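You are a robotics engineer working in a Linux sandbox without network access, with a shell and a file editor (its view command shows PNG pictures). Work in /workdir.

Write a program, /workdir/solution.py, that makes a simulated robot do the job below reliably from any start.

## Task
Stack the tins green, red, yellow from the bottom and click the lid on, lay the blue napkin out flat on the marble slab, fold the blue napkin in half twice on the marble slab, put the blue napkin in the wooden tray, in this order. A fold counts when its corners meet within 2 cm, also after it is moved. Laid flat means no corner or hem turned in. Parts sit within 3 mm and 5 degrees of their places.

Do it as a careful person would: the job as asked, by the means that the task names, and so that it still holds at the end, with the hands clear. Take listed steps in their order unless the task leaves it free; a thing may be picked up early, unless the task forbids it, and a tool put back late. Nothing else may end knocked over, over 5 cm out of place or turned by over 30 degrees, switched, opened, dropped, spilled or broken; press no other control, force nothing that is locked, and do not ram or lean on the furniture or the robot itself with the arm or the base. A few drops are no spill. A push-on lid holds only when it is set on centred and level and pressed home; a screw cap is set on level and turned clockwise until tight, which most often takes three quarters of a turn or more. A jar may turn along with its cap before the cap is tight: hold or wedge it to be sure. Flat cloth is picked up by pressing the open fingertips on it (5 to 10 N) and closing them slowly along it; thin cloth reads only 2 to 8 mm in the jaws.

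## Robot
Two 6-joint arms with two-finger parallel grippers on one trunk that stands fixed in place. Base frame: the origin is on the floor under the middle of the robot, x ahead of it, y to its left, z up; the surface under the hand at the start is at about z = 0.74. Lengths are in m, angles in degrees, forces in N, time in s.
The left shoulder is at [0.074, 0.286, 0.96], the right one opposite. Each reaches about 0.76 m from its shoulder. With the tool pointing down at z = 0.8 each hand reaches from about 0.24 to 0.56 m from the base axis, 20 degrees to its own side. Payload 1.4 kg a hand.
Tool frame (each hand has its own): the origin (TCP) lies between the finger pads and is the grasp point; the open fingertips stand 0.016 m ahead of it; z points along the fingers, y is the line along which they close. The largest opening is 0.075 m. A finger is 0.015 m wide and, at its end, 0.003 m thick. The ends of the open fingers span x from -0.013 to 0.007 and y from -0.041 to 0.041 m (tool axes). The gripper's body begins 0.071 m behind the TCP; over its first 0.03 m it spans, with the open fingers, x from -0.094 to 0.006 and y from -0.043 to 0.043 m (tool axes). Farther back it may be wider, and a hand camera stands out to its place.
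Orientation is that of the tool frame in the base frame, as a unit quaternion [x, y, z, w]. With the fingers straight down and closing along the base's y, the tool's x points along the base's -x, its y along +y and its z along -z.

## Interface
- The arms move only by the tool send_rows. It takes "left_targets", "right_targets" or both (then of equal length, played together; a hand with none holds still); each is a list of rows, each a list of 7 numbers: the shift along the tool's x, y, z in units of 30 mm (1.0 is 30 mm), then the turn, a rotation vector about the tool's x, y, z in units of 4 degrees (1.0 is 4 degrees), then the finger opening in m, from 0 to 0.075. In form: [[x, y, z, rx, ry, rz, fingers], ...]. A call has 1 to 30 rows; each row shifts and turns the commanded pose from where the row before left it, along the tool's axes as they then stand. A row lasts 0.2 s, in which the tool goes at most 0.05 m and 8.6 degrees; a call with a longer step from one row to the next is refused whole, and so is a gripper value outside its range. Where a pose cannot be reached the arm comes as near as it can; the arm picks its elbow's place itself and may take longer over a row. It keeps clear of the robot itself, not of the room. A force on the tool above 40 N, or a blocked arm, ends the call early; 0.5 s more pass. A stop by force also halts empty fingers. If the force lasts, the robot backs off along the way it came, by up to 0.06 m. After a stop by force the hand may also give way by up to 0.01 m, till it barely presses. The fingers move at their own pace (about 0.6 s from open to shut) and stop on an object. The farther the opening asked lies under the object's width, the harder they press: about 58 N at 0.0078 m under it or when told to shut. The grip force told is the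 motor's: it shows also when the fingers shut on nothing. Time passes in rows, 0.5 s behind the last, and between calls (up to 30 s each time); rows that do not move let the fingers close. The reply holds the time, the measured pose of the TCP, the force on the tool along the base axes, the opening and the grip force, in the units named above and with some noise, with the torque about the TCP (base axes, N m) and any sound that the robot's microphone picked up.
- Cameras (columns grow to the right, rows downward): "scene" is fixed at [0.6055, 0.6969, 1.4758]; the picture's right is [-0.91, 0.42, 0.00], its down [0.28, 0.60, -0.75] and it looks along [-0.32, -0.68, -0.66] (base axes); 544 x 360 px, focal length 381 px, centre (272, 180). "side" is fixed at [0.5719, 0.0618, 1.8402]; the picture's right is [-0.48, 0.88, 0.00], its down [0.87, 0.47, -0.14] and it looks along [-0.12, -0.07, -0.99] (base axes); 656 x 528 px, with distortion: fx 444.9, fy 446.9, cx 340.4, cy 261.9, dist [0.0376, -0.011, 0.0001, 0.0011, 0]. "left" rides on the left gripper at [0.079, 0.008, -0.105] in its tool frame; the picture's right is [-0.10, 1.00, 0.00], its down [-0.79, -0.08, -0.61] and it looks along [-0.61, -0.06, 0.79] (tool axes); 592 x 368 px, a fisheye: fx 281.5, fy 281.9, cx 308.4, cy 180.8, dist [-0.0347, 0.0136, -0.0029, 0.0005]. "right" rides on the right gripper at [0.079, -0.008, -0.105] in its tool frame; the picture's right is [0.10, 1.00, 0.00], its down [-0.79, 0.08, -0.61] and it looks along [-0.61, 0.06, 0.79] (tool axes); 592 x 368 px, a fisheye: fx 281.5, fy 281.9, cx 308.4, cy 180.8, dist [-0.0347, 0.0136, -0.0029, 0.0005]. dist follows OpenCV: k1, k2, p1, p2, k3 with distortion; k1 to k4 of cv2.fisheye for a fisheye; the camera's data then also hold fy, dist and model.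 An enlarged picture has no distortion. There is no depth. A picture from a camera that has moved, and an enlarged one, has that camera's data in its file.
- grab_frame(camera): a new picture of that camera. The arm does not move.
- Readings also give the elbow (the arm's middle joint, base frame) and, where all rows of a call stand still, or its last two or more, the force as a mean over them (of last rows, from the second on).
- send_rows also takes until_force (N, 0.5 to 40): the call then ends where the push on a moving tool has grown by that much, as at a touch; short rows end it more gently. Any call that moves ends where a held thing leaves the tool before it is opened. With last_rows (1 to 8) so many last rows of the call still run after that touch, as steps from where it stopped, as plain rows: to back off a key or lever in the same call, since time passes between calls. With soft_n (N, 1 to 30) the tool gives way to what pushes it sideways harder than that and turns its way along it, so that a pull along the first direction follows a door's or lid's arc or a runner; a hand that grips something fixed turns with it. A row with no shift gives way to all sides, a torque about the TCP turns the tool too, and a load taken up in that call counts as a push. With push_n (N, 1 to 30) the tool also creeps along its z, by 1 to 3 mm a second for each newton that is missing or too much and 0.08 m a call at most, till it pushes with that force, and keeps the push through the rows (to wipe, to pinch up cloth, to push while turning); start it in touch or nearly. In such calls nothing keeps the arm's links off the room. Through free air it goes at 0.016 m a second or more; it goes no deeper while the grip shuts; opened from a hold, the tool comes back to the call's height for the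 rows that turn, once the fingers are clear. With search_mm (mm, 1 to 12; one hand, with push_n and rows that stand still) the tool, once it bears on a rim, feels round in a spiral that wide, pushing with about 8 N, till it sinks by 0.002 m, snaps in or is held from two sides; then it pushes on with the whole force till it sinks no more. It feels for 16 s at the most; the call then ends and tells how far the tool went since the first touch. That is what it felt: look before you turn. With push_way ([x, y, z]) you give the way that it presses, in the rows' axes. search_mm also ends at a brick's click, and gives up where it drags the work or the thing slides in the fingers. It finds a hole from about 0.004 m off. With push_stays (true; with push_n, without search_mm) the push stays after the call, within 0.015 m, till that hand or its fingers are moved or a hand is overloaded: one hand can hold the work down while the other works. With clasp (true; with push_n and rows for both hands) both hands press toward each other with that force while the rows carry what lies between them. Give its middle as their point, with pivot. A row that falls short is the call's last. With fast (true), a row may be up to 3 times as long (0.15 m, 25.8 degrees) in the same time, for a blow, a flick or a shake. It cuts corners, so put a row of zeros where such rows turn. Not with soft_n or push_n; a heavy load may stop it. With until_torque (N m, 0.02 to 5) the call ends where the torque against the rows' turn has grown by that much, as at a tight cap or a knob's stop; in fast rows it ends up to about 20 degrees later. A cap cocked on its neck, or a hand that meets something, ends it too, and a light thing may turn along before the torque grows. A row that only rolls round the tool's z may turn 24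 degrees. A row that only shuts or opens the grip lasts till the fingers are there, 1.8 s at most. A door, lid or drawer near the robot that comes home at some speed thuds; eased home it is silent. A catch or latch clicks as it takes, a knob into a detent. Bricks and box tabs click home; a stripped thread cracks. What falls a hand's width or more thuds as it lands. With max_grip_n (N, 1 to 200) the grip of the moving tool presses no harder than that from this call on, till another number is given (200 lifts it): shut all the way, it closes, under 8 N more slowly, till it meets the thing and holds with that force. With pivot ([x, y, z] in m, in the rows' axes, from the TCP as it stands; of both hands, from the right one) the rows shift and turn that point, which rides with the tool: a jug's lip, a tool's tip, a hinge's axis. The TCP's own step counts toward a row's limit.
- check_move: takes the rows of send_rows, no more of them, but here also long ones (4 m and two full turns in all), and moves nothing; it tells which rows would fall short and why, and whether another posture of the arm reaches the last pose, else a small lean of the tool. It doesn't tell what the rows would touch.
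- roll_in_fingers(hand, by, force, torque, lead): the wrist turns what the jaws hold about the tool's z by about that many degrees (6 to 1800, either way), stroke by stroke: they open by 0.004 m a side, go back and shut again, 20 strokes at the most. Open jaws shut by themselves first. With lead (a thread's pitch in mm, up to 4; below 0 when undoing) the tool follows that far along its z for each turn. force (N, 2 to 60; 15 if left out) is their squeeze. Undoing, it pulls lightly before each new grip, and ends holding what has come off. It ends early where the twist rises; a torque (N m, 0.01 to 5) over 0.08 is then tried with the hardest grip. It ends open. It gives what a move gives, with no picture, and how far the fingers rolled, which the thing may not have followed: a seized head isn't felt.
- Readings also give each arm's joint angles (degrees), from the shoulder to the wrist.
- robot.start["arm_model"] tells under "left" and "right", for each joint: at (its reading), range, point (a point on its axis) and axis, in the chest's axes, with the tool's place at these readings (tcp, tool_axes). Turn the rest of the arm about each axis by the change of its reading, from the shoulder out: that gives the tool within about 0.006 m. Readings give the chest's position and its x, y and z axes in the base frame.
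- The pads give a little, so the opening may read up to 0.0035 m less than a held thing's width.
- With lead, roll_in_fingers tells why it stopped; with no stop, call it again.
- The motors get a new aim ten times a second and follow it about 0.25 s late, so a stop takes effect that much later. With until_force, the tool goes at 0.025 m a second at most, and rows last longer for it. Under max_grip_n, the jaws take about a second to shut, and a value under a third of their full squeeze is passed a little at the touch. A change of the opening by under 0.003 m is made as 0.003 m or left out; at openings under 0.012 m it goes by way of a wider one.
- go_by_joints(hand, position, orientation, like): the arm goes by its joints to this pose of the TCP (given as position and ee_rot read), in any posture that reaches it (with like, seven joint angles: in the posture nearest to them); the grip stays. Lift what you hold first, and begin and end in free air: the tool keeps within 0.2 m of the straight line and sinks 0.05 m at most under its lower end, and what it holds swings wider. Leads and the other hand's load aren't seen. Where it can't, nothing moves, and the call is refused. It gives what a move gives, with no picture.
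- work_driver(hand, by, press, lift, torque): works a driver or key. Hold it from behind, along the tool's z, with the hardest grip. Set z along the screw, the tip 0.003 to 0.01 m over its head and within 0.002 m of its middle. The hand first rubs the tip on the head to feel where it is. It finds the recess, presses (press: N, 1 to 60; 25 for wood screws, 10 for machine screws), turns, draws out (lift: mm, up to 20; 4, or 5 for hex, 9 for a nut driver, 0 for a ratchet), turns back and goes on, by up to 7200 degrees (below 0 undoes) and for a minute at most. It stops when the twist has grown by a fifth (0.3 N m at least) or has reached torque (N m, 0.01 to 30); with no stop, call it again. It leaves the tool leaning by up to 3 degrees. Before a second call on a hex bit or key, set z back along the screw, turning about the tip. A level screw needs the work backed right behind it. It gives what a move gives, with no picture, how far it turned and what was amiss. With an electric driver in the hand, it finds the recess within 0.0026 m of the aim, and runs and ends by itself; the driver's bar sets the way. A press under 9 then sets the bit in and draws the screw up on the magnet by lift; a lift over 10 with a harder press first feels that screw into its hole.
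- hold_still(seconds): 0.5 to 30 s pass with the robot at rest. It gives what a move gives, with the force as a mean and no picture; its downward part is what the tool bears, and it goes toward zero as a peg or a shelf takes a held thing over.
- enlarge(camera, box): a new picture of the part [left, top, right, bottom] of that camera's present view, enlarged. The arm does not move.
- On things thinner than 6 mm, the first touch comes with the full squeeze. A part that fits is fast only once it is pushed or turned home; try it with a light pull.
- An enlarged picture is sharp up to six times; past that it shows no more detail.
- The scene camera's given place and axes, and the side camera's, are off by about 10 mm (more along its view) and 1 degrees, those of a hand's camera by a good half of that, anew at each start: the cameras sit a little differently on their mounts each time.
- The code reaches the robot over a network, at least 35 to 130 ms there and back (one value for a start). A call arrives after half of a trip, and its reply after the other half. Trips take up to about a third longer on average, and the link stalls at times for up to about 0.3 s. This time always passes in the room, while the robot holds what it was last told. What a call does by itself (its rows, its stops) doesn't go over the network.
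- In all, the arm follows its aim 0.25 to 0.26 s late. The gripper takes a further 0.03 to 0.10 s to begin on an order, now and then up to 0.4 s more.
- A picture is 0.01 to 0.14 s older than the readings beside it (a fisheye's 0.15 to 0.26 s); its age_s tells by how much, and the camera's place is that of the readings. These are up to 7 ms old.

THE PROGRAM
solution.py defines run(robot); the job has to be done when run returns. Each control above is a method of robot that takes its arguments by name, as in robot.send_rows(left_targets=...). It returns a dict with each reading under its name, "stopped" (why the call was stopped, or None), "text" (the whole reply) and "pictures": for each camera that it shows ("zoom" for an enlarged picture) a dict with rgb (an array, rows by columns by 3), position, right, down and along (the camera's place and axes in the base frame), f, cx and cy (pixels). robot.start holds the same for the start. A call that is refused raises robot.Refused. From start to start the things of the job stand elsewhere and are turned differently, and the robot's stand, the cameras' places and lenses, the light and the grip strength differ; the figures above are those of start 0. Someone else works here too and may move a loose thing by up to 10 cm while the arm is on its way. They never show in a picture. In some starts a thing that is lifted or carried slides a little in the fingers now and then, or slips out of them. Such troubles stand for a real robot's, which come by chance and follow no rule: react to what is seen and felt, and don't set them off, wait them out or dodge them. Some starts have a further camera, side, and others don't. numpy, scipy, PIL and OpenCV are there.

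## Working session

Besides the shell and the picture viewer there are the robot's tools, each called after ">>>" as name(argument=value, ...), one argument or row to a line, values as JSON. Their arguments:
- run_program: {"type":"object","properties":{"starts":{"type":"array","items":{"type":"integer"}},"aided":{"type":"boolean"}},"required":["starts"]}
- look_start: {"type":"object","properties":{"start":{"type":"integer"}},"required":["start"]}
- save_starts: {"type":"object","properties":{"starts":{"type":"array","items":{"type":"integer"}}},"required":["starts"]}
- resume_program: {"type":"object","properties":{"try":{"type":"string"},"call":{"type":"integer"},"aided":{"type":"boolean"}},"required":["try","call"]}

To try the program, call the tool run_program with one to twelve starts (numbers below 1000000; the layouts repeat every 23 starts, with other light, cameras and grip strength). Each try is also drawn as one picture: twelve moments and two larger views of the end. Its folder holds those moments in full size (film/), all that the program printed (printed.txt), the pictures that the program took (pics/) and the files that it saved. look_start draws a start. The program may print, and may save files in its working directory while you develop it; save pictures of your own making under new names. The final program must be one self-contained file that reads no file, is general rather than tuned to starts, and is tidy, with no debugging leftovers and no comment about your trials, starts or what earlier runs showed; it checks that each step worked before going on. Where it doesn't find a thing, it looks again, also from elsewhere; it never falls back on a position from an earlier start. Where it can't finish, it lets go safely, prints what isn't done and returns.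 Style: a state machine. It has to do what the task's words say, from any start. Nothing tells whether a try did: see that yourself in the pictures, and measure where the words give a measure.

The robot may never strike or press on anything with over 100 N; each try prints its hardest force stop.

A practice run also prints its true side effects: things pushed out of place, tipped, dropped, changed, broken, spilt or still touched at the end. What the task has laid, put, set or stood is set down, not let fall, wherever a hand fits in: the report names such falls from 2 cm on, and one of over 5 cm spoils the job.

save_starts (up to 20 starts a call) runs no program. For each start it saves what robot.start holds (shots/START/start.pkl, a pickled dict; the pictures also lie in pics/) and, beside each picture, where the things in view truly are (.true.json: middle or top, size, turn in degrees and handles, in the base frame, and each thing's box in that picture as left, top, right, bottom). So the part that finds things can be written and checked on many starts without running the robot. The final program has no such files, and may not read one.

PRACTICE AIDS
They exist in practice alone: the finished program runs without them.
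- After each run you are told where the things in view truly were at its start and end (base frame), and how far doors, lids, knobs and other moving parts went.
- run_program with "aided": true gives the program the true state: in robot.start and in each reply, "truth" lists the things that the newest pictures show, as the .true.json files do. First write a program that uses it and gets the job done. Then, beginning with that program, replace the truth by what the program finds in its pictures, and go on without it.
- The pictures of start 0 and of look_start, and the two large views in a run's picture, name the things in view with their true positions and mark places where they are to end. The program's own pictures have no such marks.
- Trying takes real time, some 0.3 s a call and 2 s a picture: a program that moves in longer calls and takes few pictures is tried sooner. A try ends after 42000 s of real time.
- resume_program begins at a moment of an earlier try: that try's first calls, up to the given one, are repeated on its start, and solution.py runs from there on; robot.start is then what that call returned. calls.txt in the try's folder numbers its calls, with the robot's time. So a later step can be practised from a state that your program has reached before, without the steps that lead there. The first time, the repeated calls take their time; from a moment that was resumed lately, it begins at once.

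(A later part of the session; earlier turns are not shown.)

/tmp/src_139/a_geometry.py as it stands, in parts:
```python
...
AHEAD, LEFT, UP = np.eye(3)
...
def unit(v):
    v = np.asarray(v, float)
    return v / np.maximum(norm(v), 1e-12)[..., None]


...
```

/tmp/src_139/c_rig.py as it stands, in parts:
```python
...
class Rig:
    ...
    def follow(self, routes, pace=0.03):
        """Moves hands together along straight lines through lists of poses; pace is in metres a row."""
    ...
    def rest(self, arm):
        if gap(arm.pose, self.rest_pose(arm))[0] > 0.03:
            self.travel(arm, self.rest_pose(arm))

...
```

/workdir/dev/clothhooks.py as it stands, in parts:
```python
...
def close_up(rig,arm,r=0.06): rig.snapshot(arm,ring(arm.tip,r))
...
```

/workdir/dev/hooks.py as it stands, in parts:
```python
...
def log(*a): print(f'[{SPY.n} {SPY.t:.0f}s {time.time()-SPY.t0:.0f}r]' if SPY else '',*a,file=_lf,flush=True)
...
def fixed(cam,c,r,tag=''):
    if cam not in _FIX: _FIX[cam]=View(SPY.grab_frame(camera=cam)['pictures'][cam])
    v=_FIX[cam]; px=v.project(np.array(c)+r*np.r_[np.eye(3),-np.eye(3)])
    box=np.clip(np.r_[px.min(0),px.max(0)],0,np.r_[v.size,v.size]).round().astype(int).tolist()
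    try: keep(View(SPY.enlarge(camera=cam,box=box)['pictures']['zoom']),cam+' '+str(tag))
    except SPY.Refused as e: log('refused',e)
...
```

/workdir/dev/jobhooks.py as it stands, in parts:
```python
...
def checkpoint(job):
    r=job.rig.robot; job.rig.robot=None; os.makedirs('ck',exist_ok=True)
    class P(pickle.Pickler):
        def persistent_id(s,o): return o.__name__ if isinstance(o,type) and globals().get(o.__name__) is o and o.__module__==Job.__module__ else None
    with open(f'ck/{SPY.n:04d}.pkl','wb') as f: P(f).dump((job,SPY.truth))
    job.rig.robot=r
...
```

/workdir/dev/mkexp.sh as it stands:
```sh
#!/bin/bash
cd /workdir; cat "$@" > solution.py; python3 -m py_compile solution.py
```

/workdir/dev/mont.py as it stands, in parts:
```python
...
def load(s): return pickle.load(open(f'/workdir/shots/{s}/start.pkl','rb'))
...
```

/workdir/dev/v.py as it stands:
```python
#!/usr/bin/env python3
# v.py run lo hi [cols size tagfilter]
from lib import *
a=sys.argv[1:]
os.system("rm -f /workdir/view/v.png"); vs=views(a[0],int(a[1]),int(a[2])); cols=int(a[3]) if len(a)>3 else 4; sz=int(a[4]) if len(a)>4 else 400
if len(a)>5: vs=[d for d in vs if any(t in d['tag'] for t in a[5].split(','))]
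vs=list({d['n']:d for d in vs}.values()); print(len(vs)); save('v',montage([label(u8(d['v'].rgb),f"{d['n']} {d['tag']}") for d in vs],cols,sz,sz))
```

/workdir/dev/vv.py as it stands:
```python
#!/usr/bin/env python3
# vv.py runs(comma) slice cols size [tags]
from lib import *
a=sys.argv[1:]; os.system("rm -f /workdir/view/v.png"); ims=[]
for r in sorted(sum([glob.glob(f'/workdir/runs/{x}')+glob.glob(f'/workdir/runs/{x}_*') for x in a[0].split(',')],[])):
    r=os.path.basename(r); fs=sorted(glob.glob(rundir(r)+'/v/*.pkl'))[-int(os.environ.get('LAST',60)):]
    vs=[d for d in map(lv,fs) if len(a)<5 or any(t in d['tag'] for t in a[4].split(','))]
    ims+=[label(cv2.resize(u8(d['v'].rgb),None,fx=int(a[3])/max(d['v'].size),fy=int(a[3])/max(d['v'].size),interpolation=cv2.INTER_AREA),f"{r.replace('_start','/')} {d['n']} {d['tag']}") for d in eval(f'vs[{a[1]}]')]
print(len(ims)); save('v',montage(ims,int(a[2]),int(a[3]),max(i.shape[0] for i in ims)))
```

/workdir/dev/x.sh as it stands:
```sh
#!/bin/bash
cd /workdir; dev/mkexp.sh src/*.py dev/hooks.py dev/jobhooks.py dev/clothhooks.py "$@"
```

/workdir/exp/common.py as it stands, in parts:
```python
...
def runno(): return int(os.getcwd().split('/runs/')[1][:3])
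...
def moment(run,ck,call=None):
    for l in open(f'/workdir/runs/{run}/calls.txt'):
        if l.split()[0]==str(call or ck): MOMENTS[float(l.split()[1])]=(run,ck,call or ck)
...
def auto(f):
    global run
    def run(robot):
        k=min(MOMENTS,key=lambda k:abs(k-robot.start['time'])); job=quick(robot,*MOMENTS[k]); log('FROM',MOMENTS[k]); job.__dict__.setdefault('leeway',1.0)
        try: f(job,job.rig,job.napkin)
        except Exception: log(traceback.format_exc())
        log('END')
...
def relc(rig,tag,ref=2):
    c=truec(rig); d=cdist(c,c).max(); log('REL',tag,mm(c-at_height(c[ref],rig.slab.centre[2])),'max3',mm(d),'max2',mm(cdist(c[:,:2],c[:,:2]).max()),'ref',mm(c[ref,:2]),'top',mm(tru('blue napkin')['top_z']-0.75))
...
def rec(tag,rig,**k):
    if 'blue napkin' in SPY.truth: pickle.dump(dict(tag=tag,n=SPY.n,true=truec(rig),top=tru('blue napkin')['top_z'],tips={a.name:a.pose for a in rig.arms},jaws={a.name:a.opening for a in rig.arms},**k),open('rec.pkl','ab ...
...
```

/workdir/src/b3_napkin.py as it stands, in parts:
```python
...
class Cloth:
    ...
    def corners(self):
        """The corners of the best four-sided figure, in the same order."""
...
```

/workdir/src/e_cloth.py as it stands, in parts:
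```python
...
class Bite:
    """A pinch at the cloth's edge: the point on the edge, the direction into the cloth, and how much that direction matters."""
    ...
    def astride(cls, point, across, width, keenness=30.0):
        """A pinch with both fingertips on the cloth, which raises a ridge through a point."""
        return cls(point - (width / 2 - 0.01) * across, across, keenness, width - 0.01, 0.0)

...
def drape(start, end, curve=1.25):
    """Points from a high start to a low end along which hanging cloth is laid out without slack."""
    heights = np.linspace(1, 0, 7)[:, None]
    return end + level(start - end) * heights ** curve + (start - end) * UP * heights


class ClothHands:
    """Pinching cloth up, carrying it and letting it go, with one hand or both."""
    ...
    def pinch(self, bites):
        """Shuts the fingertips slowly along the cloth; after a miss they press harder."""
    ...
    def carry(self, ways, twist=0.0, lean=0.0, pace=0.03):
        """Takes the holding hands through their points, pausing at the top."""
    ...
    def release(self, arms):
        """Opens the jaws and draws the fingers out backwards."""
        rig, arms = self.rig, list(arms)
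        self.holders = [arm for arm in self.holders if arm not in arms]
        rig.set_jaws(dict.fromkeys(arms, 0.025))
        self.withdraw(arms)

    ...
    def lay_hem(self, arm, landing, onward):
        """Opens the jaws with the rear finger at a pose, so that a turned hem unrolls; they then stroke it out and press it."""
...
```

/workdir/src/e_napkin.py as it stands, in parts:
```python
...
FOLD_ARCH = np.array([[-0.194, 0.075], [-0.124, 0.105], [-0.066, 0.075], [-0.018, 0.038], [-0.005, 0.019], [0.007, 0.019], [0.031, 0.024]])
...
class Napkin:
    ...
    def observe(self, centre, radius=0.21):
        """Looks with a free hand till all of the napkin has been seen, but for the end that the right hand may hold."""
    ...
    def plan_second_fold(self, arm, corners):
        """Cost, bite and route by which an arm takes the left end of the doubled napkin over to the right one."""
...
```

```bash
cd /workdir; cut -c1-190 runs/140_start15/log.txt | grep -v NAP
```

```text
05:38:25
[295 396s 0r] FROM ('099_start15', 295, 295)
[301 404s 8r]   seen search 2 share 1.02 hem [0.316] open 0.96
[301 404s 8r]   SHAPE find_napkin -> fold_once sides [308, 300, 312, 313] cg [4, 1, 1, 6] eg 6 true [313, 300, 307, 314] [437, 435] 0.96
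[301 404s 8r] STATE -> fold_once
[311 425s 53r]   drawn [('left', 1.8, [0, -1, 1], 'yaw -87 z [-0.    0.01 -1.  ]'), ('right', 1.8, [0, 6, 4], 'yaw 93 z [-0.02  0.5  -0.87]')]
[314 435s 113r]   release at [1.8, 1.8]
[323 450s 134r]   seen fold_once 2 share 0.52 hem [0.321] open 0.49
[326 453s 136r]   swatch top shift [4, -1] fit 0.98 true-found [[1, -2, -3], [-5, 0, -4]]
[329 457s 140r]   swatch top shift [3, 4] fit 0.98 true-found [[-4, 5, -5], [1, 1, -5]]
[329 457s 140r]   RESULT fold_once 4
[329 457s 140r]   SHAPE fold_once -> fold_twice sides [157, 310, 152, 320] cg [4, 2, 1, 4] eg 4 true [6, 308, 6, 310] [312, 306] 0.49
[329 457s 140r] STATE -> fold_twice
[331 457s 141r] SPREAD fold_once [6, 6] [[465, 444, 1], [470, 440, 1], [460, 132, 3], [454, 134, 2]] top 14
[338 470s 159r]   drawn [('left', 4.9, [-1, -23, 2], 'yaw -1 z [-0.01 -0.09 -1.  ]')]
[342 481s 204r] SPREAD released [7, 11, 7, 7, 7, 5] [[447, 132, 6], [453, 130, 8], [457, 130, 2], [452, 132, 1]] top 32
[345 485s 209r]   seen fold_twice 1 share 0.26 hem [0.16] open 0.25
[348 488s 212r]   swatch top shift [-5, -2] fit 0.87 true-found [[-2, -6, 0], [4, -8, 2], [8, -8, -4], [3, -6, -5]]
[348 488s 212r]   RESULT fold_twice 14
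[351 494s 218r]   SHAPE fold_twice -> put_away sides [158, 151, 158, 159] cg [4, 1, 2, 1] eg 4 true [7, 7, 5, 7] [11, 7] 0.25
[351 494s 218r] STATE -> put_away
[352 494s 218r] SPREAD fold_twice [7, 11, 7, 7, 7, 5] [[447, 132, 6], [453, 130, 8], [457, 130, 2], [452, 132, 1]] top 32
[358 504s 248r]   drawn [('left', 2.1, [2, -18, 4], 'yaw -2 z [ 0.3  -0.15 -0.94]')]
[360 514s 300r]   release at [2.1]
[365 521s 313r]   seen put_away 1 share 0.27 hem [0.171] open 0.26
[365 521s 313r]   RESULT put_away None
[368 524s 316r]   swatch top shift [-2, 15] fit 0.82 true-found [[-4, -6, 1], [-3, -12, 2], [7, -22, -4], [2, -21, -5]]
[371 527s 320r]   SHAPE put_away -> finish sides [155, 166, 151, 168] cg [2, 1, 2, 1] eg 3 true [6, 15, 5, 17] [20, 12] 0.26
[371 527s 320r] STATE -> finish
[372 527s 320r] SPREAD put_away [6, 20, 17, 15, 12, 5] [[512, 534, 2], [513, 528, 3], [523, 518, -3], [518, 519, -4]] top 27
[372 527s 320r] END
```

```bash
cd /workdir/dev; cat > r.py <<'EOF'
import sys,glob,pickle,os
import numpy as np
from scipy.spatial.distance import cdist
def recs(d):
    out=[]
    if os.path.exists(d+'/rec.pkl'):
        f=open(d+'/rec.pkl','rb')
        while True:
            try: out.append(pickle.load(f))
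            except EOFError: break
    return out
mm=lambda x:(np.array(x)*1e3).round().astype(int).tolist()
if __name__=='__main__':
  for d in sorted(sum([glob.glob(f'/workdir/runs/{r}*') for r in sys.argv[1].split(',')],[])):
    print(os.path.basename(d)); order=None
    for r in recs(d):
        c=r['true']
        if r['tag']=='before fold_once': order=cdist(r['est'],c).argmin(1)
        if order is not None: c=c[order]
        if r['tag']=='find' or (len(sys.argv)>2 and not any(t in r['tag'] for t in sys.argv[2].split(','))): continue
        D=cdist(c,c)
        if D.max()<0.1: print(f"  {r['n']} {r['tag']:18s} max {mm(D.max())}/{mm(cdist(c[:,:2],c[:,:2]).max())}",*[mm(np.r_[(p-c[0])[:2],p[2]-c[:,2].min()]) for p in c[1:]],'top',mm(r['top']-0.75),'est',r.get('r') and mm(r['r']))
        elif r['tag'] in('after fold_once',): print(f"  {r['n']} {r['tag']:18s}",mm(c[1]-c[0]),mm(c[2]-c[3]),'top',mm(r['top']-0.75),'est',mm(r['r']))
EOF
python3 r.py 140; python3 v.py 140 328 372 4 400
```

```text
140_start15
  329 after fold_once    [6, -2, 1] [5, -4, 0] top 14 est 4
  339 landed             max 43/32 [6, -1, 1] [2, 16, 26] [-5, 29, 30] top 33 est None
  342 laid               max 11/10 [5, -2, 1] [1, -2, 7] [-5, 0, 5] top 32 est None
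  348 after fold_twice   max 11/10 [5, -2, 1] [1, -2, 7] [-5, 0, 5] top 32 est 14
  352 before put_away    max 11/10 [5, -2, 1] [1, -2, 7] [-5, 0, 5] top 32 est None
  358 pinched            max 18/17 [6, -2, 1] [-1, 6, 6] [-3, 13, 4] top 34 est None
  365 after put_away     max 20/19 [5, -1, 1] [-5, 9, 7] [-6, 15, 6] top 27 est None
10
```

View /workdir/view/v.png

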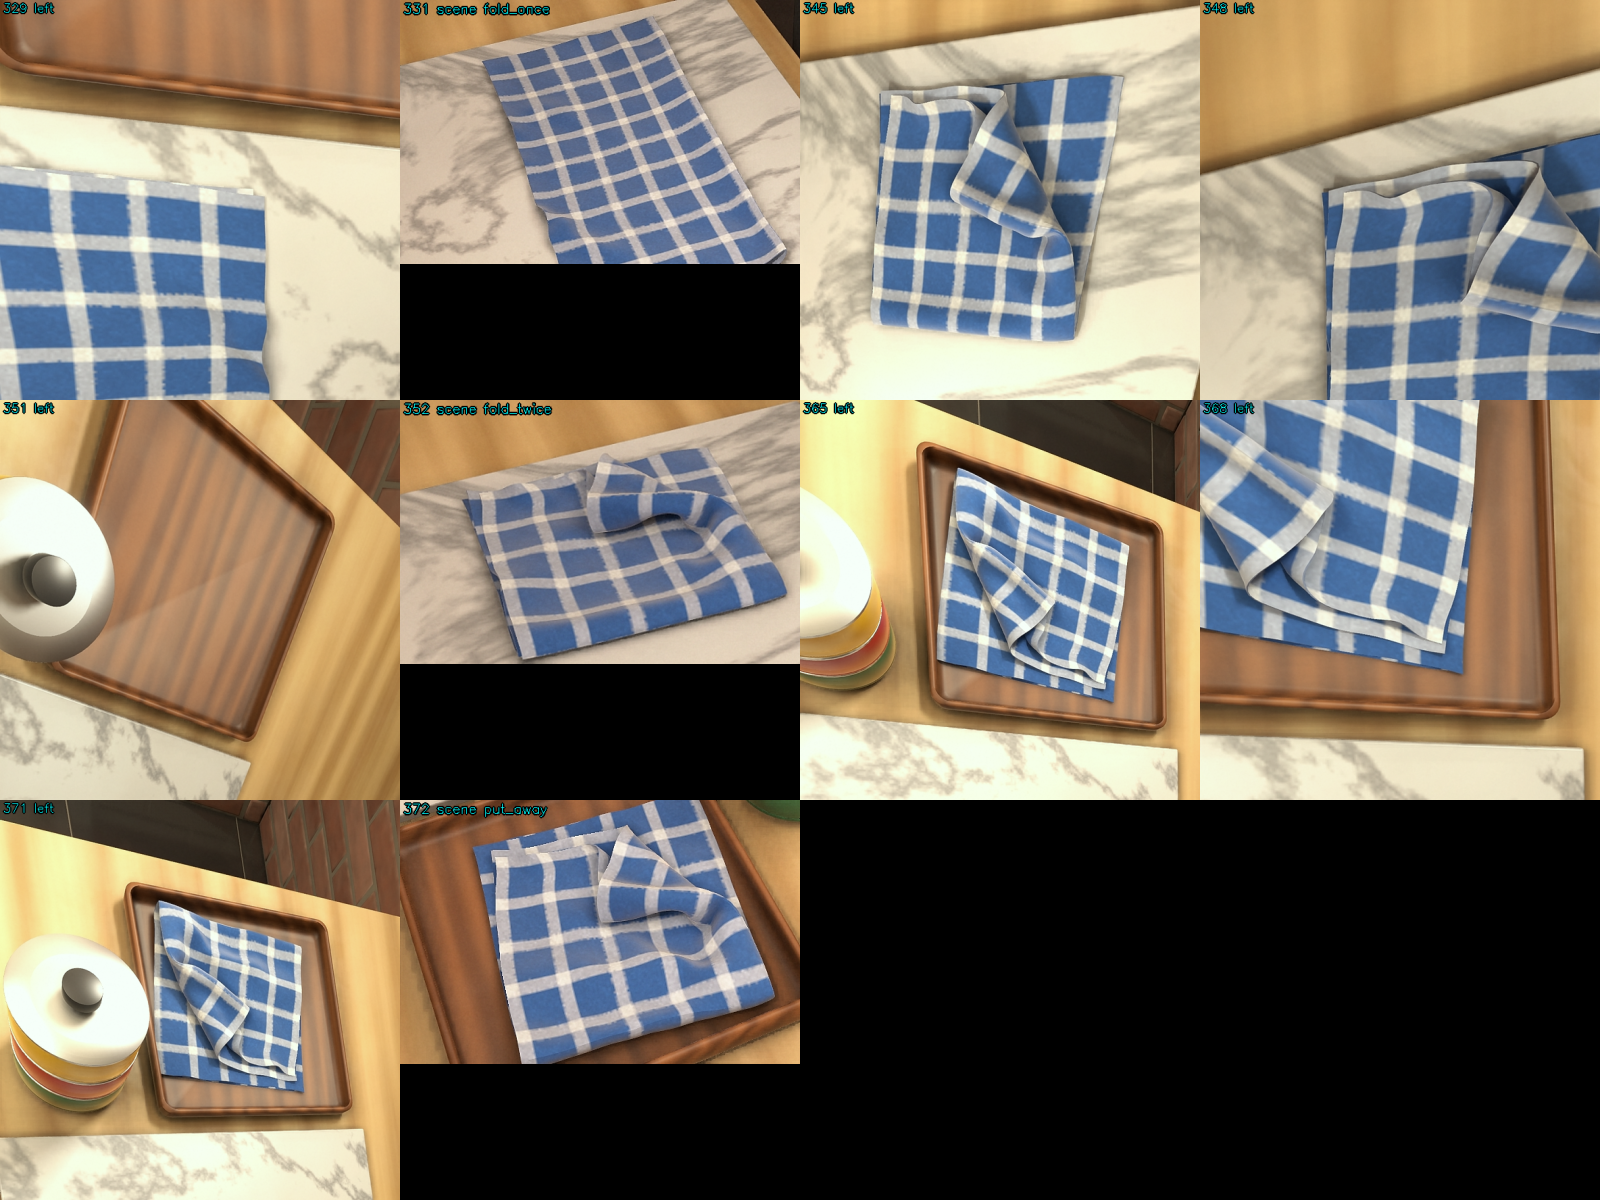

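```bash
cd /workdir; ls runs/140_start15/ck; cat > exp/k.py <<'EOF'
moment('140_start15',329)
def f(job,rig,n):
    global FOLD_ARCH
    r=runno(); h=n.hands; corners=n.cloth.corners; mid=corners.mean(0)
    if r==142: FOLD_ARCH=np.array([[-0.194,0.05],[-0.124,0.06],[-0.066,0.05],[-0.018,0.032],[-0.005,0.019],[0.007,0.019],[0.031,0.024]])
    for a in rig.arms: rig.rest(a)
    _,arm,bite,route=n.plan_second_fold(rig.left,corners)
    h.pinch({arm:bite}); fixed('scene',mid,0.13,'pinched')
    for part in np.array_split(route,5): rig.follow({arm:part},0.02); fixed('scene',mid+0.02*UP,0.13,'way')
    h.lay_hem(arm,route[-1],bite.inward); rig.rest(arm); fixed('scene',mid,0.13,'laid'); relc(rig,'laid')
auto(f)
EOF
dev/x.sh exp/common.py exp/k.py
```

```text
0301.pkl
0329.pkl
0351.pkl
0371.pkl
```

>>> resume_program(
  try="140_start15",
  call=329,
  aided=true,
)

```text
start 15: the program ran to its end; ended at 486 s after 24 calls; force stops 0; side effects: none; picture: runs/141_start15/film.png
truly, at the start (base frame, m): green tiffin tin middle [0.295, 0.54, 0.763], turned -90.0 degrees; red tiffin tin middle [0.307, 0.056, 0.763], turned -113.0 degrees; yellow tiffin tin middle [0.277, 0.66, 0.763], turned 119.0 degrees; tiffin lid middle [0.272, -0.083, 0.754], turned 131.0 degrees; blue napkin middle [0.556, 0.024, 0.76], its own corners [[0.559, 0.053, 0.741], [0.631, -0.002, 0.742], [0.59, 0.061, 0.778], [0.464, 0.024, 0.741]], 21% lying open; marble slab top [0.41, 0.29, 0.75], turned -90.0 degrees; lunch tray top [0.468, 0.6, 0.745], turned -89.0 degrees; wooden tray middle [0.468, 0.6, 0.751], turned -89.0 degrees
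truly, at the end (base frame, m): green tiffin tin middle [0.295, 0.54, 0.763], turned -90.0 degrees; red tiffin tin middle [0.295, 0.541, 0.803], turned -43.0 degrees; yellow tiffin tin middle [0.295, 0.542, 0.843], turned 121.0 degrees; tiffin lid middle [0.295, 0.542, 0.874], turned -148.0 degrees; blue napkin middle [0.387, 0.206, 0.755], its own corners [[0.436, 0.135, 0.756], [0.459, 0.122, 0.761], [0.458, 0.128, 0.752], [0.453, 0.13, 0.751]], 26% lying open; marble slab top [0.41, 0.29, 0.75], turned -90.0 degrees; lunch tray top [0.468, 0.6, 0.745], turned -89.0 degrees; wooden tray middle [0.468, 0.6, 0.751], turned -89.0 degrees
```

>>> resume_program(
  try="140_start15",
  call=329,
  aided=true,
)

```text
start 15: the program ran to its end; ended at 488 s after 26 calls; force stops 0; side effects: none; picture: runs/142_start15/film.png
truly, at the start (base frame, m): green tiffin tin middle [0.295, 0.54, 0.763], turned -90.0 degrees; red tiffin tin middle [0.307, 0.056, 0.763], turned -113.0 degrees; yellow tiffin tin middle [0.277, 0.66, 0.763], turned 119.0 degrees; tiffin lid middle [0.272, -0.083, 0.754], turned 131.0 degrees; blue napkin middle [0.556, 0.024, 0.76], its own corners [[0.559, 0.053, 0.741], [0.631, -0.002, 0.742], [0.59, 0.061, 0.778], [0.464, 0.024, 0.741]], 21% lying open; marble slab top [0.41, 0.29, 0.75], turned -90.0 degrees; lunch tray top [0.468, 0.6, 0.745], turned -89.0 degrees; wooden tray middle [0.468, 0.6, 0.751], turned -89.0 degrees
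truly, at the end (base frame, m): green tiffin tin middle [0.295, 0.54, 0.763], turned -90.0 degrees; red tiffin tin middle [0.295, 0.541, 0.803], turned -43.0 degrees; yellow tiffin tin middle [0.295, 0.542, 0.843], turned 121.0 degrees; tiffin lid middle [0.295, 0.542, 0.874], turned -148.0 degrees; blue napkin middle [0.391, 0.198, 0.755], its own corners [[0.444, 0.125, 0.769], [0.45, 0.11, 0.76], [0.452, 0.11, 0.752], [0.446, 0.112, 0.752]], 26% lying open; marble slab top [0.41, 0.29, 0.75], turned -90.0 degrees; lunch tray top [0.468, 0.6, 0.745], turned -89.0 degrees; wooden tray middle [0.468, 0.6, 0.751], turned -89.0 degrees
```

```bash
cd /workdir; cut -c1-190 runs/14[12]_start15/log.txt | grep -v NAP; cd dev; python3 vv.py 141,142 : 7 290
```

```text
05:47:43
[329 457s 0r] FROM ('140_start15', 329, 329)
[336 470s 31r]   drawn [('left', 2.1, [-2, -23, 2], 'yaw -1 z [-0.01 -0.1  -1.  ]')]
[351 483s 106r] SPREAD released [27, 23, 18, 11, 14, 5] [[436, 135, 6], [459, 122, 11], [458, 128, 2], [453, 130, 1]] top 32
[353 486s 109r] REL laid [[-22, 7, 6], [1, -6, 11], [0, 0, 2], [-5, 2, 1]] max3 27 max2 26 ref [459, 130] top 32
[353 486s 109r] END
05:50:11
[329 457s 0r] FROM ('140_start15', 329, 329)
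[338 471s 25r]   drawn [('left', 2.1, [-1, -22, 3], 'yaw -2 z [-0.   -0.09 -1.  ]')]
[353 485s 100r] SPREAD released [18, 24, 21, 8, 9, 6] [[444, 125, 19], [450, 110, 10], [452, 110, 2], [446, 112, 2]] top 38
[355 488s 103r] REL laid [[-8, 15, 19], [-2, 0, 10], [0, 0, 2], [-6, 2, 2]] max3 24 max2 17 ref [453, 112] top 38
[355 488s 103r] END
14
```

View /workdir/view/v.png

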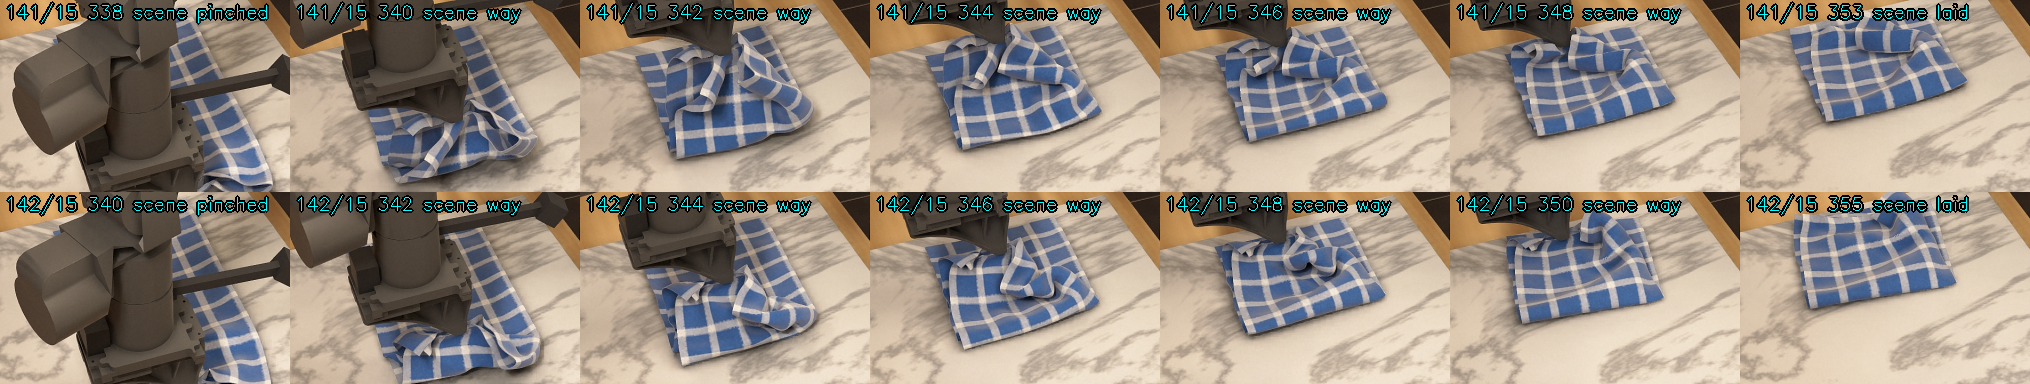

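```bash
cd /workdir; for r in 124 125 126 127 128 129 130 133 134 135; do echo == $r; grep -h "drawn\|REL" runs/${r}_start15/log.txt | cut -d']' -f2- | cut -c1-150; done; for r in 124 127 130 133; do awk '/^def f\(job,rig,n\)/,/^auto\(f\)/' runs/${r}_start15/solution.py | cut -c1-230; done; cd dev; python3 vv.py 124,125,133,135 : 6 300 scene
```

```text
== 124
== 125
   drawn [('left', 2.4, [0, 0, 2], 'yaw 2 z [-0.01 -0.   -1.  ]')]
 REL pinched [[-16, 243, 1], [-14, 241, 1], [0, 0, 2], [-12, -13, 3]] max3 256 max2 256 ref [457, 182] top 37
 REL folded [[-11, -13, 1], [-5, 0, 4], [0, 0, 5], [-13, -13, 4]] max3 18 max2 18 ref [460, 278] top 26
== 126
   drawn [('left', 2.4, [1, 1, 2], 'yaw 2 z [ 0.01  0.   -1.  ]')]
 REL pinched [[-28, 271, 1], [-30, 266, 2], [0, 0, 6], [-6, -3, 2]] max3 275 max2 275 ref [445, 165] top 29
 REL folded [[-11, 2, 1], [-7, 14, 1], [0, 0, 2], [-41, -21, 1]] max3 49 max2 49 ref [440, 254] top 19
== 127
   drawn [('left', 24.5, [-1, -25, 73], 'yaw 3 z [-0.02 -0.11 -0.99]')]
== 128
   drawn [('left', 2.4, [-1, 1, 2], 'yaw 2 z [ 0.  0. -1.]')]
 REL pinched [[-16, 233, 1], [-14, 231, 1], [0, 0, 5], [-9, -11, 2]] max3 244 max2 244 ref [466, 188] top 28
 REL folded [[-4, -8, 3], [-7, -5, 1], [0, 0, 2], [-15, -18, 3]] max3 23 max2 23 ref [493, 299] top 20
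== 129
   drawn [('left', 8.4, [0, 2, 2], 'yaw 2 z [-0.01  0.   -1.  ]')]
 REL pinched [[-12, 237, 1], [-10, 234, 1], [0, 0, 6], [-6, -5, 2]] max3 242 max2 242 ref [467, 183] top 29
 REL folded [[-91, 94, 1], [-30, -34, 4], [0, 0, 1], [-54, -156, 3]] max3 253 max2 253 ref [516, 317] top 50
== 130
   drawn [('left', 8.0, [1, 1, 2], 'yaw 2 z [-0.    0.01 -1.  ]')]
 REL pinched [[-14, 266, 1], [-12, 257, 1], [0, 0, 5], [-8, -8, 3]] max3 274 max2 274 ref [459, 169] top 27
 REL folded [[-57, 116, 1], [-59, -59, 5], [0, 0, 1], [-90, -143, 4]] max3 261 max2 261 ref [512, 321] top 37
== 133
 REL flat [[-310, 8, 1], [-307, 9, 1], [0, 0, 4], [1, -7, 2]] max3 311 max2 311 ref [560, 285] top 9
   drawn [('left', 2.8, [-1, -6, 6], 'yaw -91 z [-0.01 -0.59 -0.8 ]'), ('right', 2.4, [-1, 5, 4], 'yaw 89 z [ 0.01  0.58 -0.81]')]
 REL pinched [[-243, 5, 1], [-241, 6, 1], [0, 0, 4], [9, -12, 3]] max3 253 max2 253 ref [525, 291] top 30
 REL folded [[9, -14, 3], [1, -13, 2], [0, 0, 4], [12, -17, 4]] max3 21 max2 21 ref [424, 300] top 32
== 134
 REL flat [[-310, 8, 1], [-307, 9, 1], [0, 0, 4], [1, -7, 2]] max3 311 max2 311 ref [560, 285] top 9
   drawn [('left', 8.8, [1, -5, 6], 'yaw -91 z [-0.01 -0.58 -0.81]'), ('right', 2.1, [-1, 4, 4], 'yaw 89 z [ 0.01  0.58 -0.82]')]
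 REL pinched [[-277, 4, 1], [-274, 5, 1], [0, 0, 5], [3, -8, 2]] max3 280 max2 280 ref [543, 290] top 18
 REL folded [[12, -47, 1], [-3, -9, 1], [0, 0, 3], [35, -57, 3]] max3 67 max2 67 ref [436, 295] top 29
== 135
 REL flat [[-310, 8, 1], [-307, 9, 1], [0, 0, 4], [1, -7, 2]] max3 311 max2 311 ref [560, 285] top 9
   drawn [('left', 7.0, [-3, -8, 4], 'yaw 89 z [-0.01 -0.41 -0.91]'), ('right', 2.8, [0, 4, 4], 'yaw 89 z [ 0.01  0.67 -0.74]')]
 REL pinched [[-247, -8, 1], [-244, -7, 1], [0, 0, 5], [9, -11, 3]] max3 256 max2 256 ref [523, 290] top 31
 REL folded [[11, -15, 1], [-4, -12, 2], [0, 0, 5], [11, -13, 2]] max3 19 max2 19 ref [422, 301] top 22
def f(job,rig,n):
    r=runno(); h=n.hands; c=n.cloth.corners; mid=c.mean(0); R,L=(c[0]+c[1])/2,(c[2]+c[3])/2; al=unit(L-R); ac=np.cross(al,UP)
    log('corners',mm(c))
    if r==124:
        log(n.fold_twice()); relc(rig,'folded'); fixed('scene',n.cloth.centre,0.12,'released'); return
    width,off={125:(0.072,0.0),126:(0.072,-0.03)}[r]
    a=rig.left; rig.rest(rig.right); p=mid+off*ac
    h.pinch({a:Bite.astride(p,al,width)}); relc(rig,'pinched'); fixed('scene',mid,0.15,'pinched')
    h.carry({a:[a.tip+0.05*UP,p+[0,-0.06,0.15],p+[0,-0.15,0.16]]}); spread4('hang'); fixed('scene',mid+[0,-0.15,0.08],0.12,'hang')
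    h.carry({a:drape(p+[0,-0.15,0.14],p+[0,0.1,0.02],1.1)},0,0.9); spread4('laid'); fixed('scene',mid,0.15,'laid')
    h.release([a]); spread4('released'); n.observe(mid,0.2); fixed('scene',mid,0.12,'released'); relc(rig,'folded')
auto(f)
def f(job,rig,n):
    r=runno(); h=n.hands; c=n.cloth.corners; mid=c.mean(0); R,L=(c[0]+c[1])/2,(c[2]+c[3])/2; al=unit(L-R); ac=np.cross(al,UP)
    if r==127:
        n.swatches=[]
        for a in rig.arms: rig.rest(a)
        _,b,ro=n.plan_second_fold(c); n.fold(b,ro,2); n.observe(mid,0.2); relc(rig,'folded'); fixed('scene',n.cloth.centre,0.12,'released'); return
    width,off={128:(0.072,0.02),129:(0.072,0.04),130:(0.056,0.02)}[r]
    a=rig.left; rig.rest(rig.right); p=mid+off*ac
    h.pinch({a:Bite.astride(p,al,width)}); relc(rig,'pinched'); fixed('scene',mid,0.12,'pinched')
    h.carry({a:[a.tip+0.05*UP,p+[0,-0.06,0.14],p+[0,-0.15,0.15]]}); spread4('hang'); fixed('scene',mid+[0,-0.15,0.08],0.12,'hang')
    h.carry({a:drape(p+[0,-0.15,0.13],p+[0,0.1,0.02],1.1)},0,0.9); spread4('laid')
    h.release([a]); n.observe(mid,0.2); fixed('scene',n.cloth.centre,0.12,'released'); relc(rig,'folded'); job.folds=2; checkpoint(job)
auto(f)
def f(job,rig,n):
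    r=runno(); h=n.hands; c=n.cloth.corners; mid=c.mean(0); R,L=(c[0]+c[1])/2,(c[2]+c[3])/2; al=unit(L-R); ac=np.cross(al,UP)
    if r==127:
        n.swatches=[]
        for a in rig.arms: rig.rest(a)
        _,b,ro=n.plan_second_fold(c); n.fold(b,ro,2); n.observe(mid,0.2); relc(rig,'folded'); fixed('scene',n.cloth.centre,0.12,'released'); return
    width,off={128:(0.072,0.02),129:(0.072,0.04),130:(0.056,0.02)}[r]
    a=rig.left; rig.rest(rig.right); p=mid+off*ac
    h.pinch({a:Bite.astride(p,al,width)}); relc(rig,'pinched'); fixed('scene',mid,0.12,'pinched')
    h.carry({a:[a.tip+0.05*UP,p+[0,-0.06,0.14],p+[0,-0.15,0.15]]}); spread4('hang'); fixed('scene',mid+[0,-0.15,0.08],0.12,'hang')
    h.carry({a:drape(p+[0,-0.15,0.13],p+[0,0.1,0.02],1.1)},0,0.9); spread4('laid')
    h.release([a]); n.observe(mid,0.2); fixed('scene',n.cloth.centre,0.12,'released'); relc(rig,'folded'); job.folds=2; checkpoint(job)
auto(f)
def f(job,rig,n):
    r=runno(); h=n.hands; c=n.cloth.corners; mid=c.mean(0); R,L=(c[0]+c[1])/2,(c[2]+c[3])/2; al=unit(L-R); ac=np.cross(al,UP)
    half,width,taut={133:(0.058,0.072,0.003),134:(0.058,0.044,0.003),135:(0.04,0.075,0.003)}[r]
    sides={rig.left:half*al,rig.right:-half*al}; relc(rig,'flat')
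    h.pinch({a:Bite.astride(mid+s,ac,width) for a,s in sides.items()}); relc(rig,'pinched'); fixed('scene',mid,0.12,'pinched')
    sides={a:s*(1+taut/half) for a,s in sides.items()}
    h.carry({a:[a.tip+0.05*UP,mid+s+[0.06,0,0.15],mid+s+[0.13,0,0.15]] for a,s in sides.items()}); spread4('hang'); fixed('scene',mid+[0.13,0,0.08],0.12,'hang')
    way=drape(mid+[0.13,0,0.13],mid+[-0.1,0,0.015],1.1)
    h.carry({a:way+s for a,s in sides.items()},0,0.9); spread4('laid')
    h.release(sides); n.observe(mid,0.2); fixed('scene',n.cloth.centre,0.1,'released'); relc(rig,'folded')
    job.folds=2; checkpoint(job)
auto(f)
10
```

View /workdir/view/v.png

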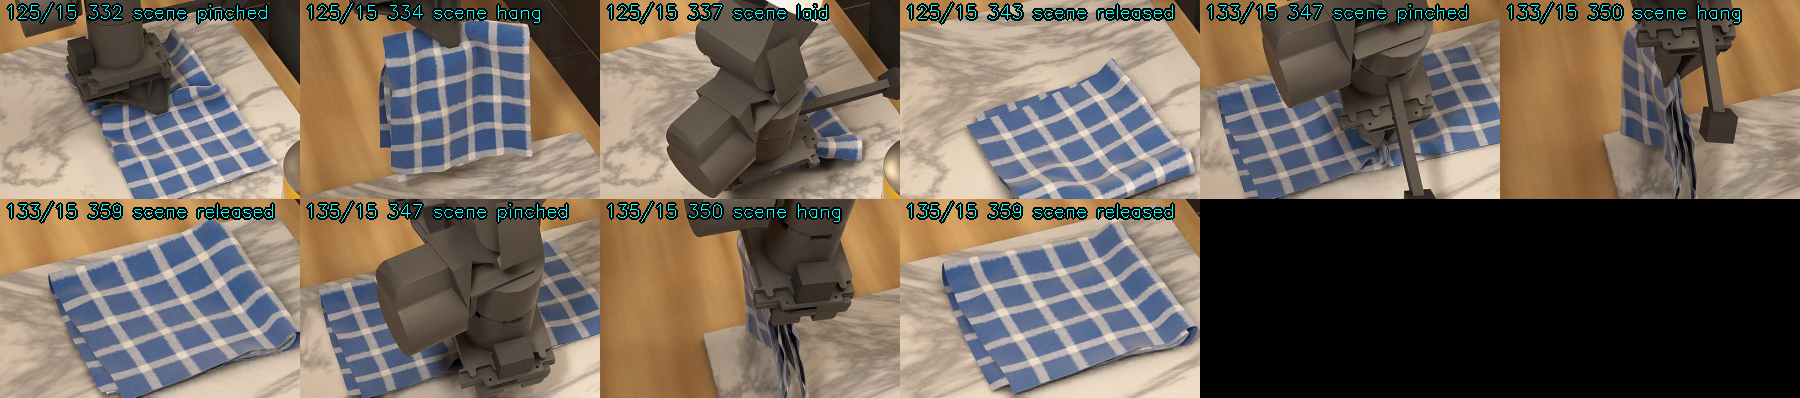

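```bash
cd /workdir; cat > exp/k.py <<'EOF'
moment('140_start15',329)
V={143:(12,0.072),144:(20,0.072),145:(12,0.05),146:(20,0.05)}
_t=ClothHands.touch
def f(job,rig,n):
    force,width=V[runno()]; ClothHands.touch=lambda h,b,F:_t(h,b,force)
    h=n.hands; c=n.cloth.corners; mid=c.mean(0); al=unit(c[2:].sum(0)-c[:2].sum(0)); a=rig.left; p=mid
    relc(rig,'flat'); h.pinch({a:Bite.astride(p,al,width)}); relc(rig,'pinched'); log('force',a.force); close_up(rig,a)
    h.carry({a:[a.tip+0.05*UP,p+[0,-0.06,0.15],p+[0,-0.15,0.16]]}); relc(rig,'hang'); fixed('scene',mid+[0,-0.15,0.08],0.12,'hang')
    h.carry({a:drape(p+[0,-0.15,0.14],p+[0,0.1,0.02],1.1)},0,0.9)
    h.release([a]); n.observe(mid,0.15); fixed('scene',n.cloth.centre,0.1,'released'); relc(rig,'folded'); job.folds=2; checkpoint(job)
auto(f)
EOF
dev/x.sh exp/common.py exp/k.py
```

```text
(no output)
```

>>> resume_program(
  try="140_start15",
  call=329,
  aided=true,
)

```text
start 15: the program ran to its end; ended at 495 s after 23 calls; force stops 0; side effects: none; picture: runs/143_start15/film.png
truly, at the start (base frame, m): green tiffin tin middle [0.295, 0.54, 0.763], turned -90.0 degrees; red tiffin tin middle [0.307, 0.056, 0.763], turned -113.0 degrees; yellow tiffin tin middle [0.277, 0.66, 0.763], turned 119.0 degrees; tiffin lid middle [0.272, -0.083, 0.754], turned 131.0 degrees; blue napkin middle [0.556, 0.024, 0.76], its own corners [[0.559, 0.053, 0.741], [0.631, -0.002, 0.742], [0.59, 0.061, 0.778], [0.464, 0.024, 0.741]], 21% lying open; marble slab top [0.41, 0.29, 0.75], turned -90.0 degrees; lunch tray top [0.468, 0.6, 0.745], turned -89.0 degrees; wooden tray middle [0.468, 0.6, 0.751], turned -89.0 degrees
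truly, at the end (base frame, m): green tiffin tin middle [0.295, 0.54, 0.763], turned -90.0 degrees; red tiffin tin middle [0.295, 0.541, 0.803], turned -43.0 degrees; yellow tiffin tin middle [0.295, 0.542, 0.843], turned 121.0 degrees; tiffin lid middle [0.295, 0.542, 0.874], turned -148.0 degrees; blue napkin middle [0.399, 0.339, 0.754], its own corners [[0.482, 0.276, 0.751], [0.49, 0.291, 0.755], [0.494, 0.288, 0.756], [0.481, 0.276, 0.753]], 26% lying open; marble slab top [0.41, 0.29, 0.75], turned -90.0 degrees; lunch tray top [0.468, 0.6, 0.745], turned -89.0 degrees; wooden tray middle [0.468, 0.6, 0.751], turned -89.0 degrees
```

>>> resume_program(
  try="140_start15",
  call=329,
  aided=true,
)

```text
start 15: the program ran to its end; ended at 491 s after 24 calls; force stops 0; side effects: none; picture: runs/144_start15/film.png
truly, at the start (base frame, m): green tiffin tin middle [0.295, 0.54, 0.763], turned -90.0 degrees; red tiffin tin middle [0.307, 0.056, 0.763], turned -113.0 degrees; yellow tiffin tin middle [0.277, 0.66, 0.763], turned 119.0 degrees; tiffin lid middle [0.272, -0.083, 0.754], turned 131.0 degrees; blue napkin middle [0.556, 0.024, 0.76], its own corners [[0.559, 0.053, 0.741], [0.631, -0.002, 0.742], [0.59, 0.061, 0.778], [0.464, 0.024, 0.741]], 21% lying open; marble slab top [0.41, 0.29, 0.75], turned -90.0 degrees; lunch tray top [0.468, 0.6, 0.745], turned -89.0 degrees; wooden tray middle [0.468, 0.6, 0.751], turned -89.0 degrees
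truly, at the end (base frame, m): green tiffin tin middle [0.295, 0.54, 0.763], turned -90.0 degrees; red tiffin tin middle [0.295, 0.541, 0.803], turned -43.0 degrees; yellow tiffin tin middle [0.295, 0.542, 0.843], turned 121.0 degrees; tiffin lid middle [0.295, 0.542, 0.874], turned -148.0 degrees; blue napkin middle [0.397, 0.337, 0.754], its own corners [[0.48, 0.271, 0.751], [0.487, 0.284, 0.756], [0.487, 0.284, 0.757], [0.478, 0.272, 0.754]], 26% lying open; marble slab top [0.41, 0.29, 0.75], turned -90.0 degrees; lunch tray top [0.468, 0.6, 0.745], turned -89.0 degrees; wooden tray middle [0.468, 0.6, 0.751], turned -89.0 degrees
```

>>> resume_program(
  try="140_start15",
  call=329,
  aided=true,
)

```text
start 15: the program ran to its end; ended at 488 s after 20 calls; force stops 0; side effects: none; picture: runs/145_start15/film.png
truly, at the start (base frame, m): green tiffin tin middle [0.295, 0.54, 0.763], turned -90.0 degrees; red tiffin tin middle [0.307, 0.056, 0.763], turned -113.0 degrees; yellow tiffin tin middle [0.277, 0.66, 0.763], turned 119.0 degrees; tiffin lid middle [0.272, -0.083, 0.754], turned 131.0 degrees; blue napkin middle [0.556, 0.024, 0.76], its own corners [[0.559, 0.053, 0.741], [0.631, -0.002, 0.742], [0.59, 0.061, 0.778], [0.464, 0.024, 0.741]], 21% lying open; marble slab top [0.41, 0.29, 0.75], turned -90.0 degrees; lunch tray top [0.468, 0.6, 0.745], turned -89.0 degrees; wooden tray middle [0.468, 0.6, 0.751], turned -89.0 degrees
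truly, at the end (base frame, m): green tiffin tin middle [0.295, 0.54, 0.763], turned -90.0 degrees; red tiffin tin middle [0.295, 0.541, 0.803], turned -43.0 degrees; yellow tiffin tin middle [0.295, 0.542, 0.843], turned 121.0 degrees; tiffin lid middle [0.295, 0.542, 0.874], turned -148.0 degrees; blue napkin middle [0.398, 0.326, 0.758], its own corners [[0.478, 0.279, 0.751], [0.465, 0.271, 0.754], [0.489, 0.274, 0.754], [0.477, 0.257, 0.751]], 25% lying open; marble slab top [0.41, 0.29, 0.75], turned -90.0 degrees; lunch tray top [0.468, 0.6, 0.745], turned -89.0 degrees
```

>>> resume_program(
  try="140_start15",
  call=329,
  aided=true,
)

```text
start 15: the program ran to its end; ended at 487 s after 21 calls; force stops 0; side effects: none; picture: runs/146_start15/film.png
truly, at the start (base frame, m): green tiffin tin middle [0.295, 0.54, 0.763], turned -90.0 degrees; red tiffin tin middle [0.307, 0.056, 0.763], turned -113.0 degrees; yellow tiffin tin middle [0.277, 0.66, 0.763], turned 119.0 degrees; tiffin lid middle [0.272, -0.083, 0.754], turned 131.0 degrees; blue napkin middle [0.556, 0.024, 0.76], its own corners [[0.559, 0.053, 0.741], [0.631, -0.002, 0.742], [0.59, 0.061, 0.778], [0.464, 0.024, 0.741]], 21% lying open; marble slab top [0.41, 0.29, 0.75], turned -90.0 degrees; lunch tray top [0.468, 0.6, 0.745], turned -89.0 degrees; wooden tray middle [0.468, 0.6, 0.751], turned -89.0 degrees
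truly, at the end (base frame, m): green tiffin tin middle [0.295, 0.54, 0.763], turned -90.0 degrees; red tiffin tin middle [0.295, 0.541, 0.803], turned -43.0 degrees; yellow tiffin tin middle [0.295, 0.542, 0.843], turned 121.0 degrees; tiffin lid middle [0.295, 0.542, 0.874], turned -148.0 degrees; blue napkin middle [0.392, 0.293, 0.761], its own corners [[0.371, 0.344, 0.751], [0.461, 0.275, 0.751], [0.478, 0.268, 0.771], [0.402, 0.151, 0.752]], 28% lying open; marble slab top [0.41, 0.29, 0.75], turned -90.0 degrees; lunch tray top [0.468, 0.6, 0.745], turned -89.0 degrees
```

```bash
cd /workdir; cat > dev/q.sh <<'EOF'
#!/bin/bash
for r in "$@"; do echo == $r; cat /workdir/runs/${r}_*/log.txt | grep  "drawn\|REL\|Error\|Setback\|SETBACK\|force\|NOTE" | cut -d']' -f2- | cut -c1-170; done; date
EOF
chmod +x dev/q.sh; dev/q.sh 143 144 145 146; cd dev; python3 vv.py 143,144,145,146 : 8 250
```

```text
== 143
 REL flat [[5, 312, 1], [10, 308, 1], [0, 0, 3], [-6, 2, 2]] max3 312 max2 312 ref [461, 134] top 14
   drawn [('left', 6.6, [0, 0, 1], 'yaw -2 z [ 0. -0. -1.]')]
 REL pinched [[0, 253, 1], [5, 248, 1], [0, 0, 4], [-7, -2, 2]] max3 255 max2 255 ref [462, 166] top 35
 force [ 0.78  0.1  13.35]
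 REL hang [[0, 17, 23], [9, 13, 36], [0, 0, 38], [-8, 12, 26]] max3 23 max2 17 ref [446, 106] top 186
 REL folded [[-12, -12, 1], [-4, 3, 5], [0, 0, 6], [-13, -12, 3]] max3 18 max2 18 ref [495, 290] top 26
== 144
 REL flat [[5, 312, 1], [10, 308, 1], [0, 0, 3], [-6, 2, 2]] max3 312 max2 312 ref [461, 134] top 14
   drawn [('left', 2.4, [0, 1, 1], 'yaw -2 z [-0.  0. -1.]')]
 REL pinched [[0, 247, 1], [5, 242, 1], [0, 0, 5], [-8, -7, 3]] max3 254 max2 254 ref [462, 172] top 32
 force [-0.45 -0.17 20.5 ]
 REL hang [[2, 18, 21], [10, 13, 34], [0, 0, 35], [-10, 8, 25]] max3 23 max2 21 ref [446, 103] top 185
 REL folded [[-7, -13, 1], [0, 0, 6], [0, 0, 7], [-9, -12, 4]] max3 16 max2 15 ref [488, 286] top 27
== 145
 REL flat [[5, 312, 1], [10, 308, 1], [0, 0, 3], [-6, 2, 2]] max3 312 max2 312 ref [461, 134] top 14
   drawn [('left', 6.6, [1, 0, 1], 'yaw -2 z [ 0.  0. -1.]')]
 REL pinched [[1, 276, 1], [5, 271, 1], [0, 0, 5], [-7, -3, 2]] max3 279 max2 279 ref [461, 155] top 32
 force [ 1.31 -0.07 13.27]
 REL hang [[-11, 17, 6], [-24, 21, 11], [0, 0, 28], [-11, -4, 16]] max3 36 max2 32 ref [463, 122] top 176
 REL folded [[-11, 5, 1], [-24, -3, 4], [0, 0, 4], [-12, -17, 1]] max3 24 max2 24 ref [490, 276] top 31
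== 146
 REL flat [[5, 312, 1], [10, 308, 1], [0, 0, 3], [-6, 2, 2]] max3 312 max2 312 ref [461, 134] top 14
   drawn [('left', 8.0, [1, 1, 1], 'yaw -2 z [ 0.01  0.   -1.  ]')]
 REL pinched [[2, 277, 1], [8, 273, 1], [0, 0, 4], [-6, -1, 2]] max3 278 max2 278 ref [460, 154] top 25
 force [-0.04 -0.06 19.7 ]
 REL hang [[-85, 170, 1], [-2, 75, 13], [0, 0, 29], [5, -3, 1]] max3 195 max2 195 ref [453, 103] top 172
 REL folded [[-107, 76, 1], [-17, 7, 1], [0, 0, 21], [-76, -117, 2]] max3 195 max2 195 ref [479, 270] top 44
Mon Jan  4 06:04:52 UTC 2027
18
```

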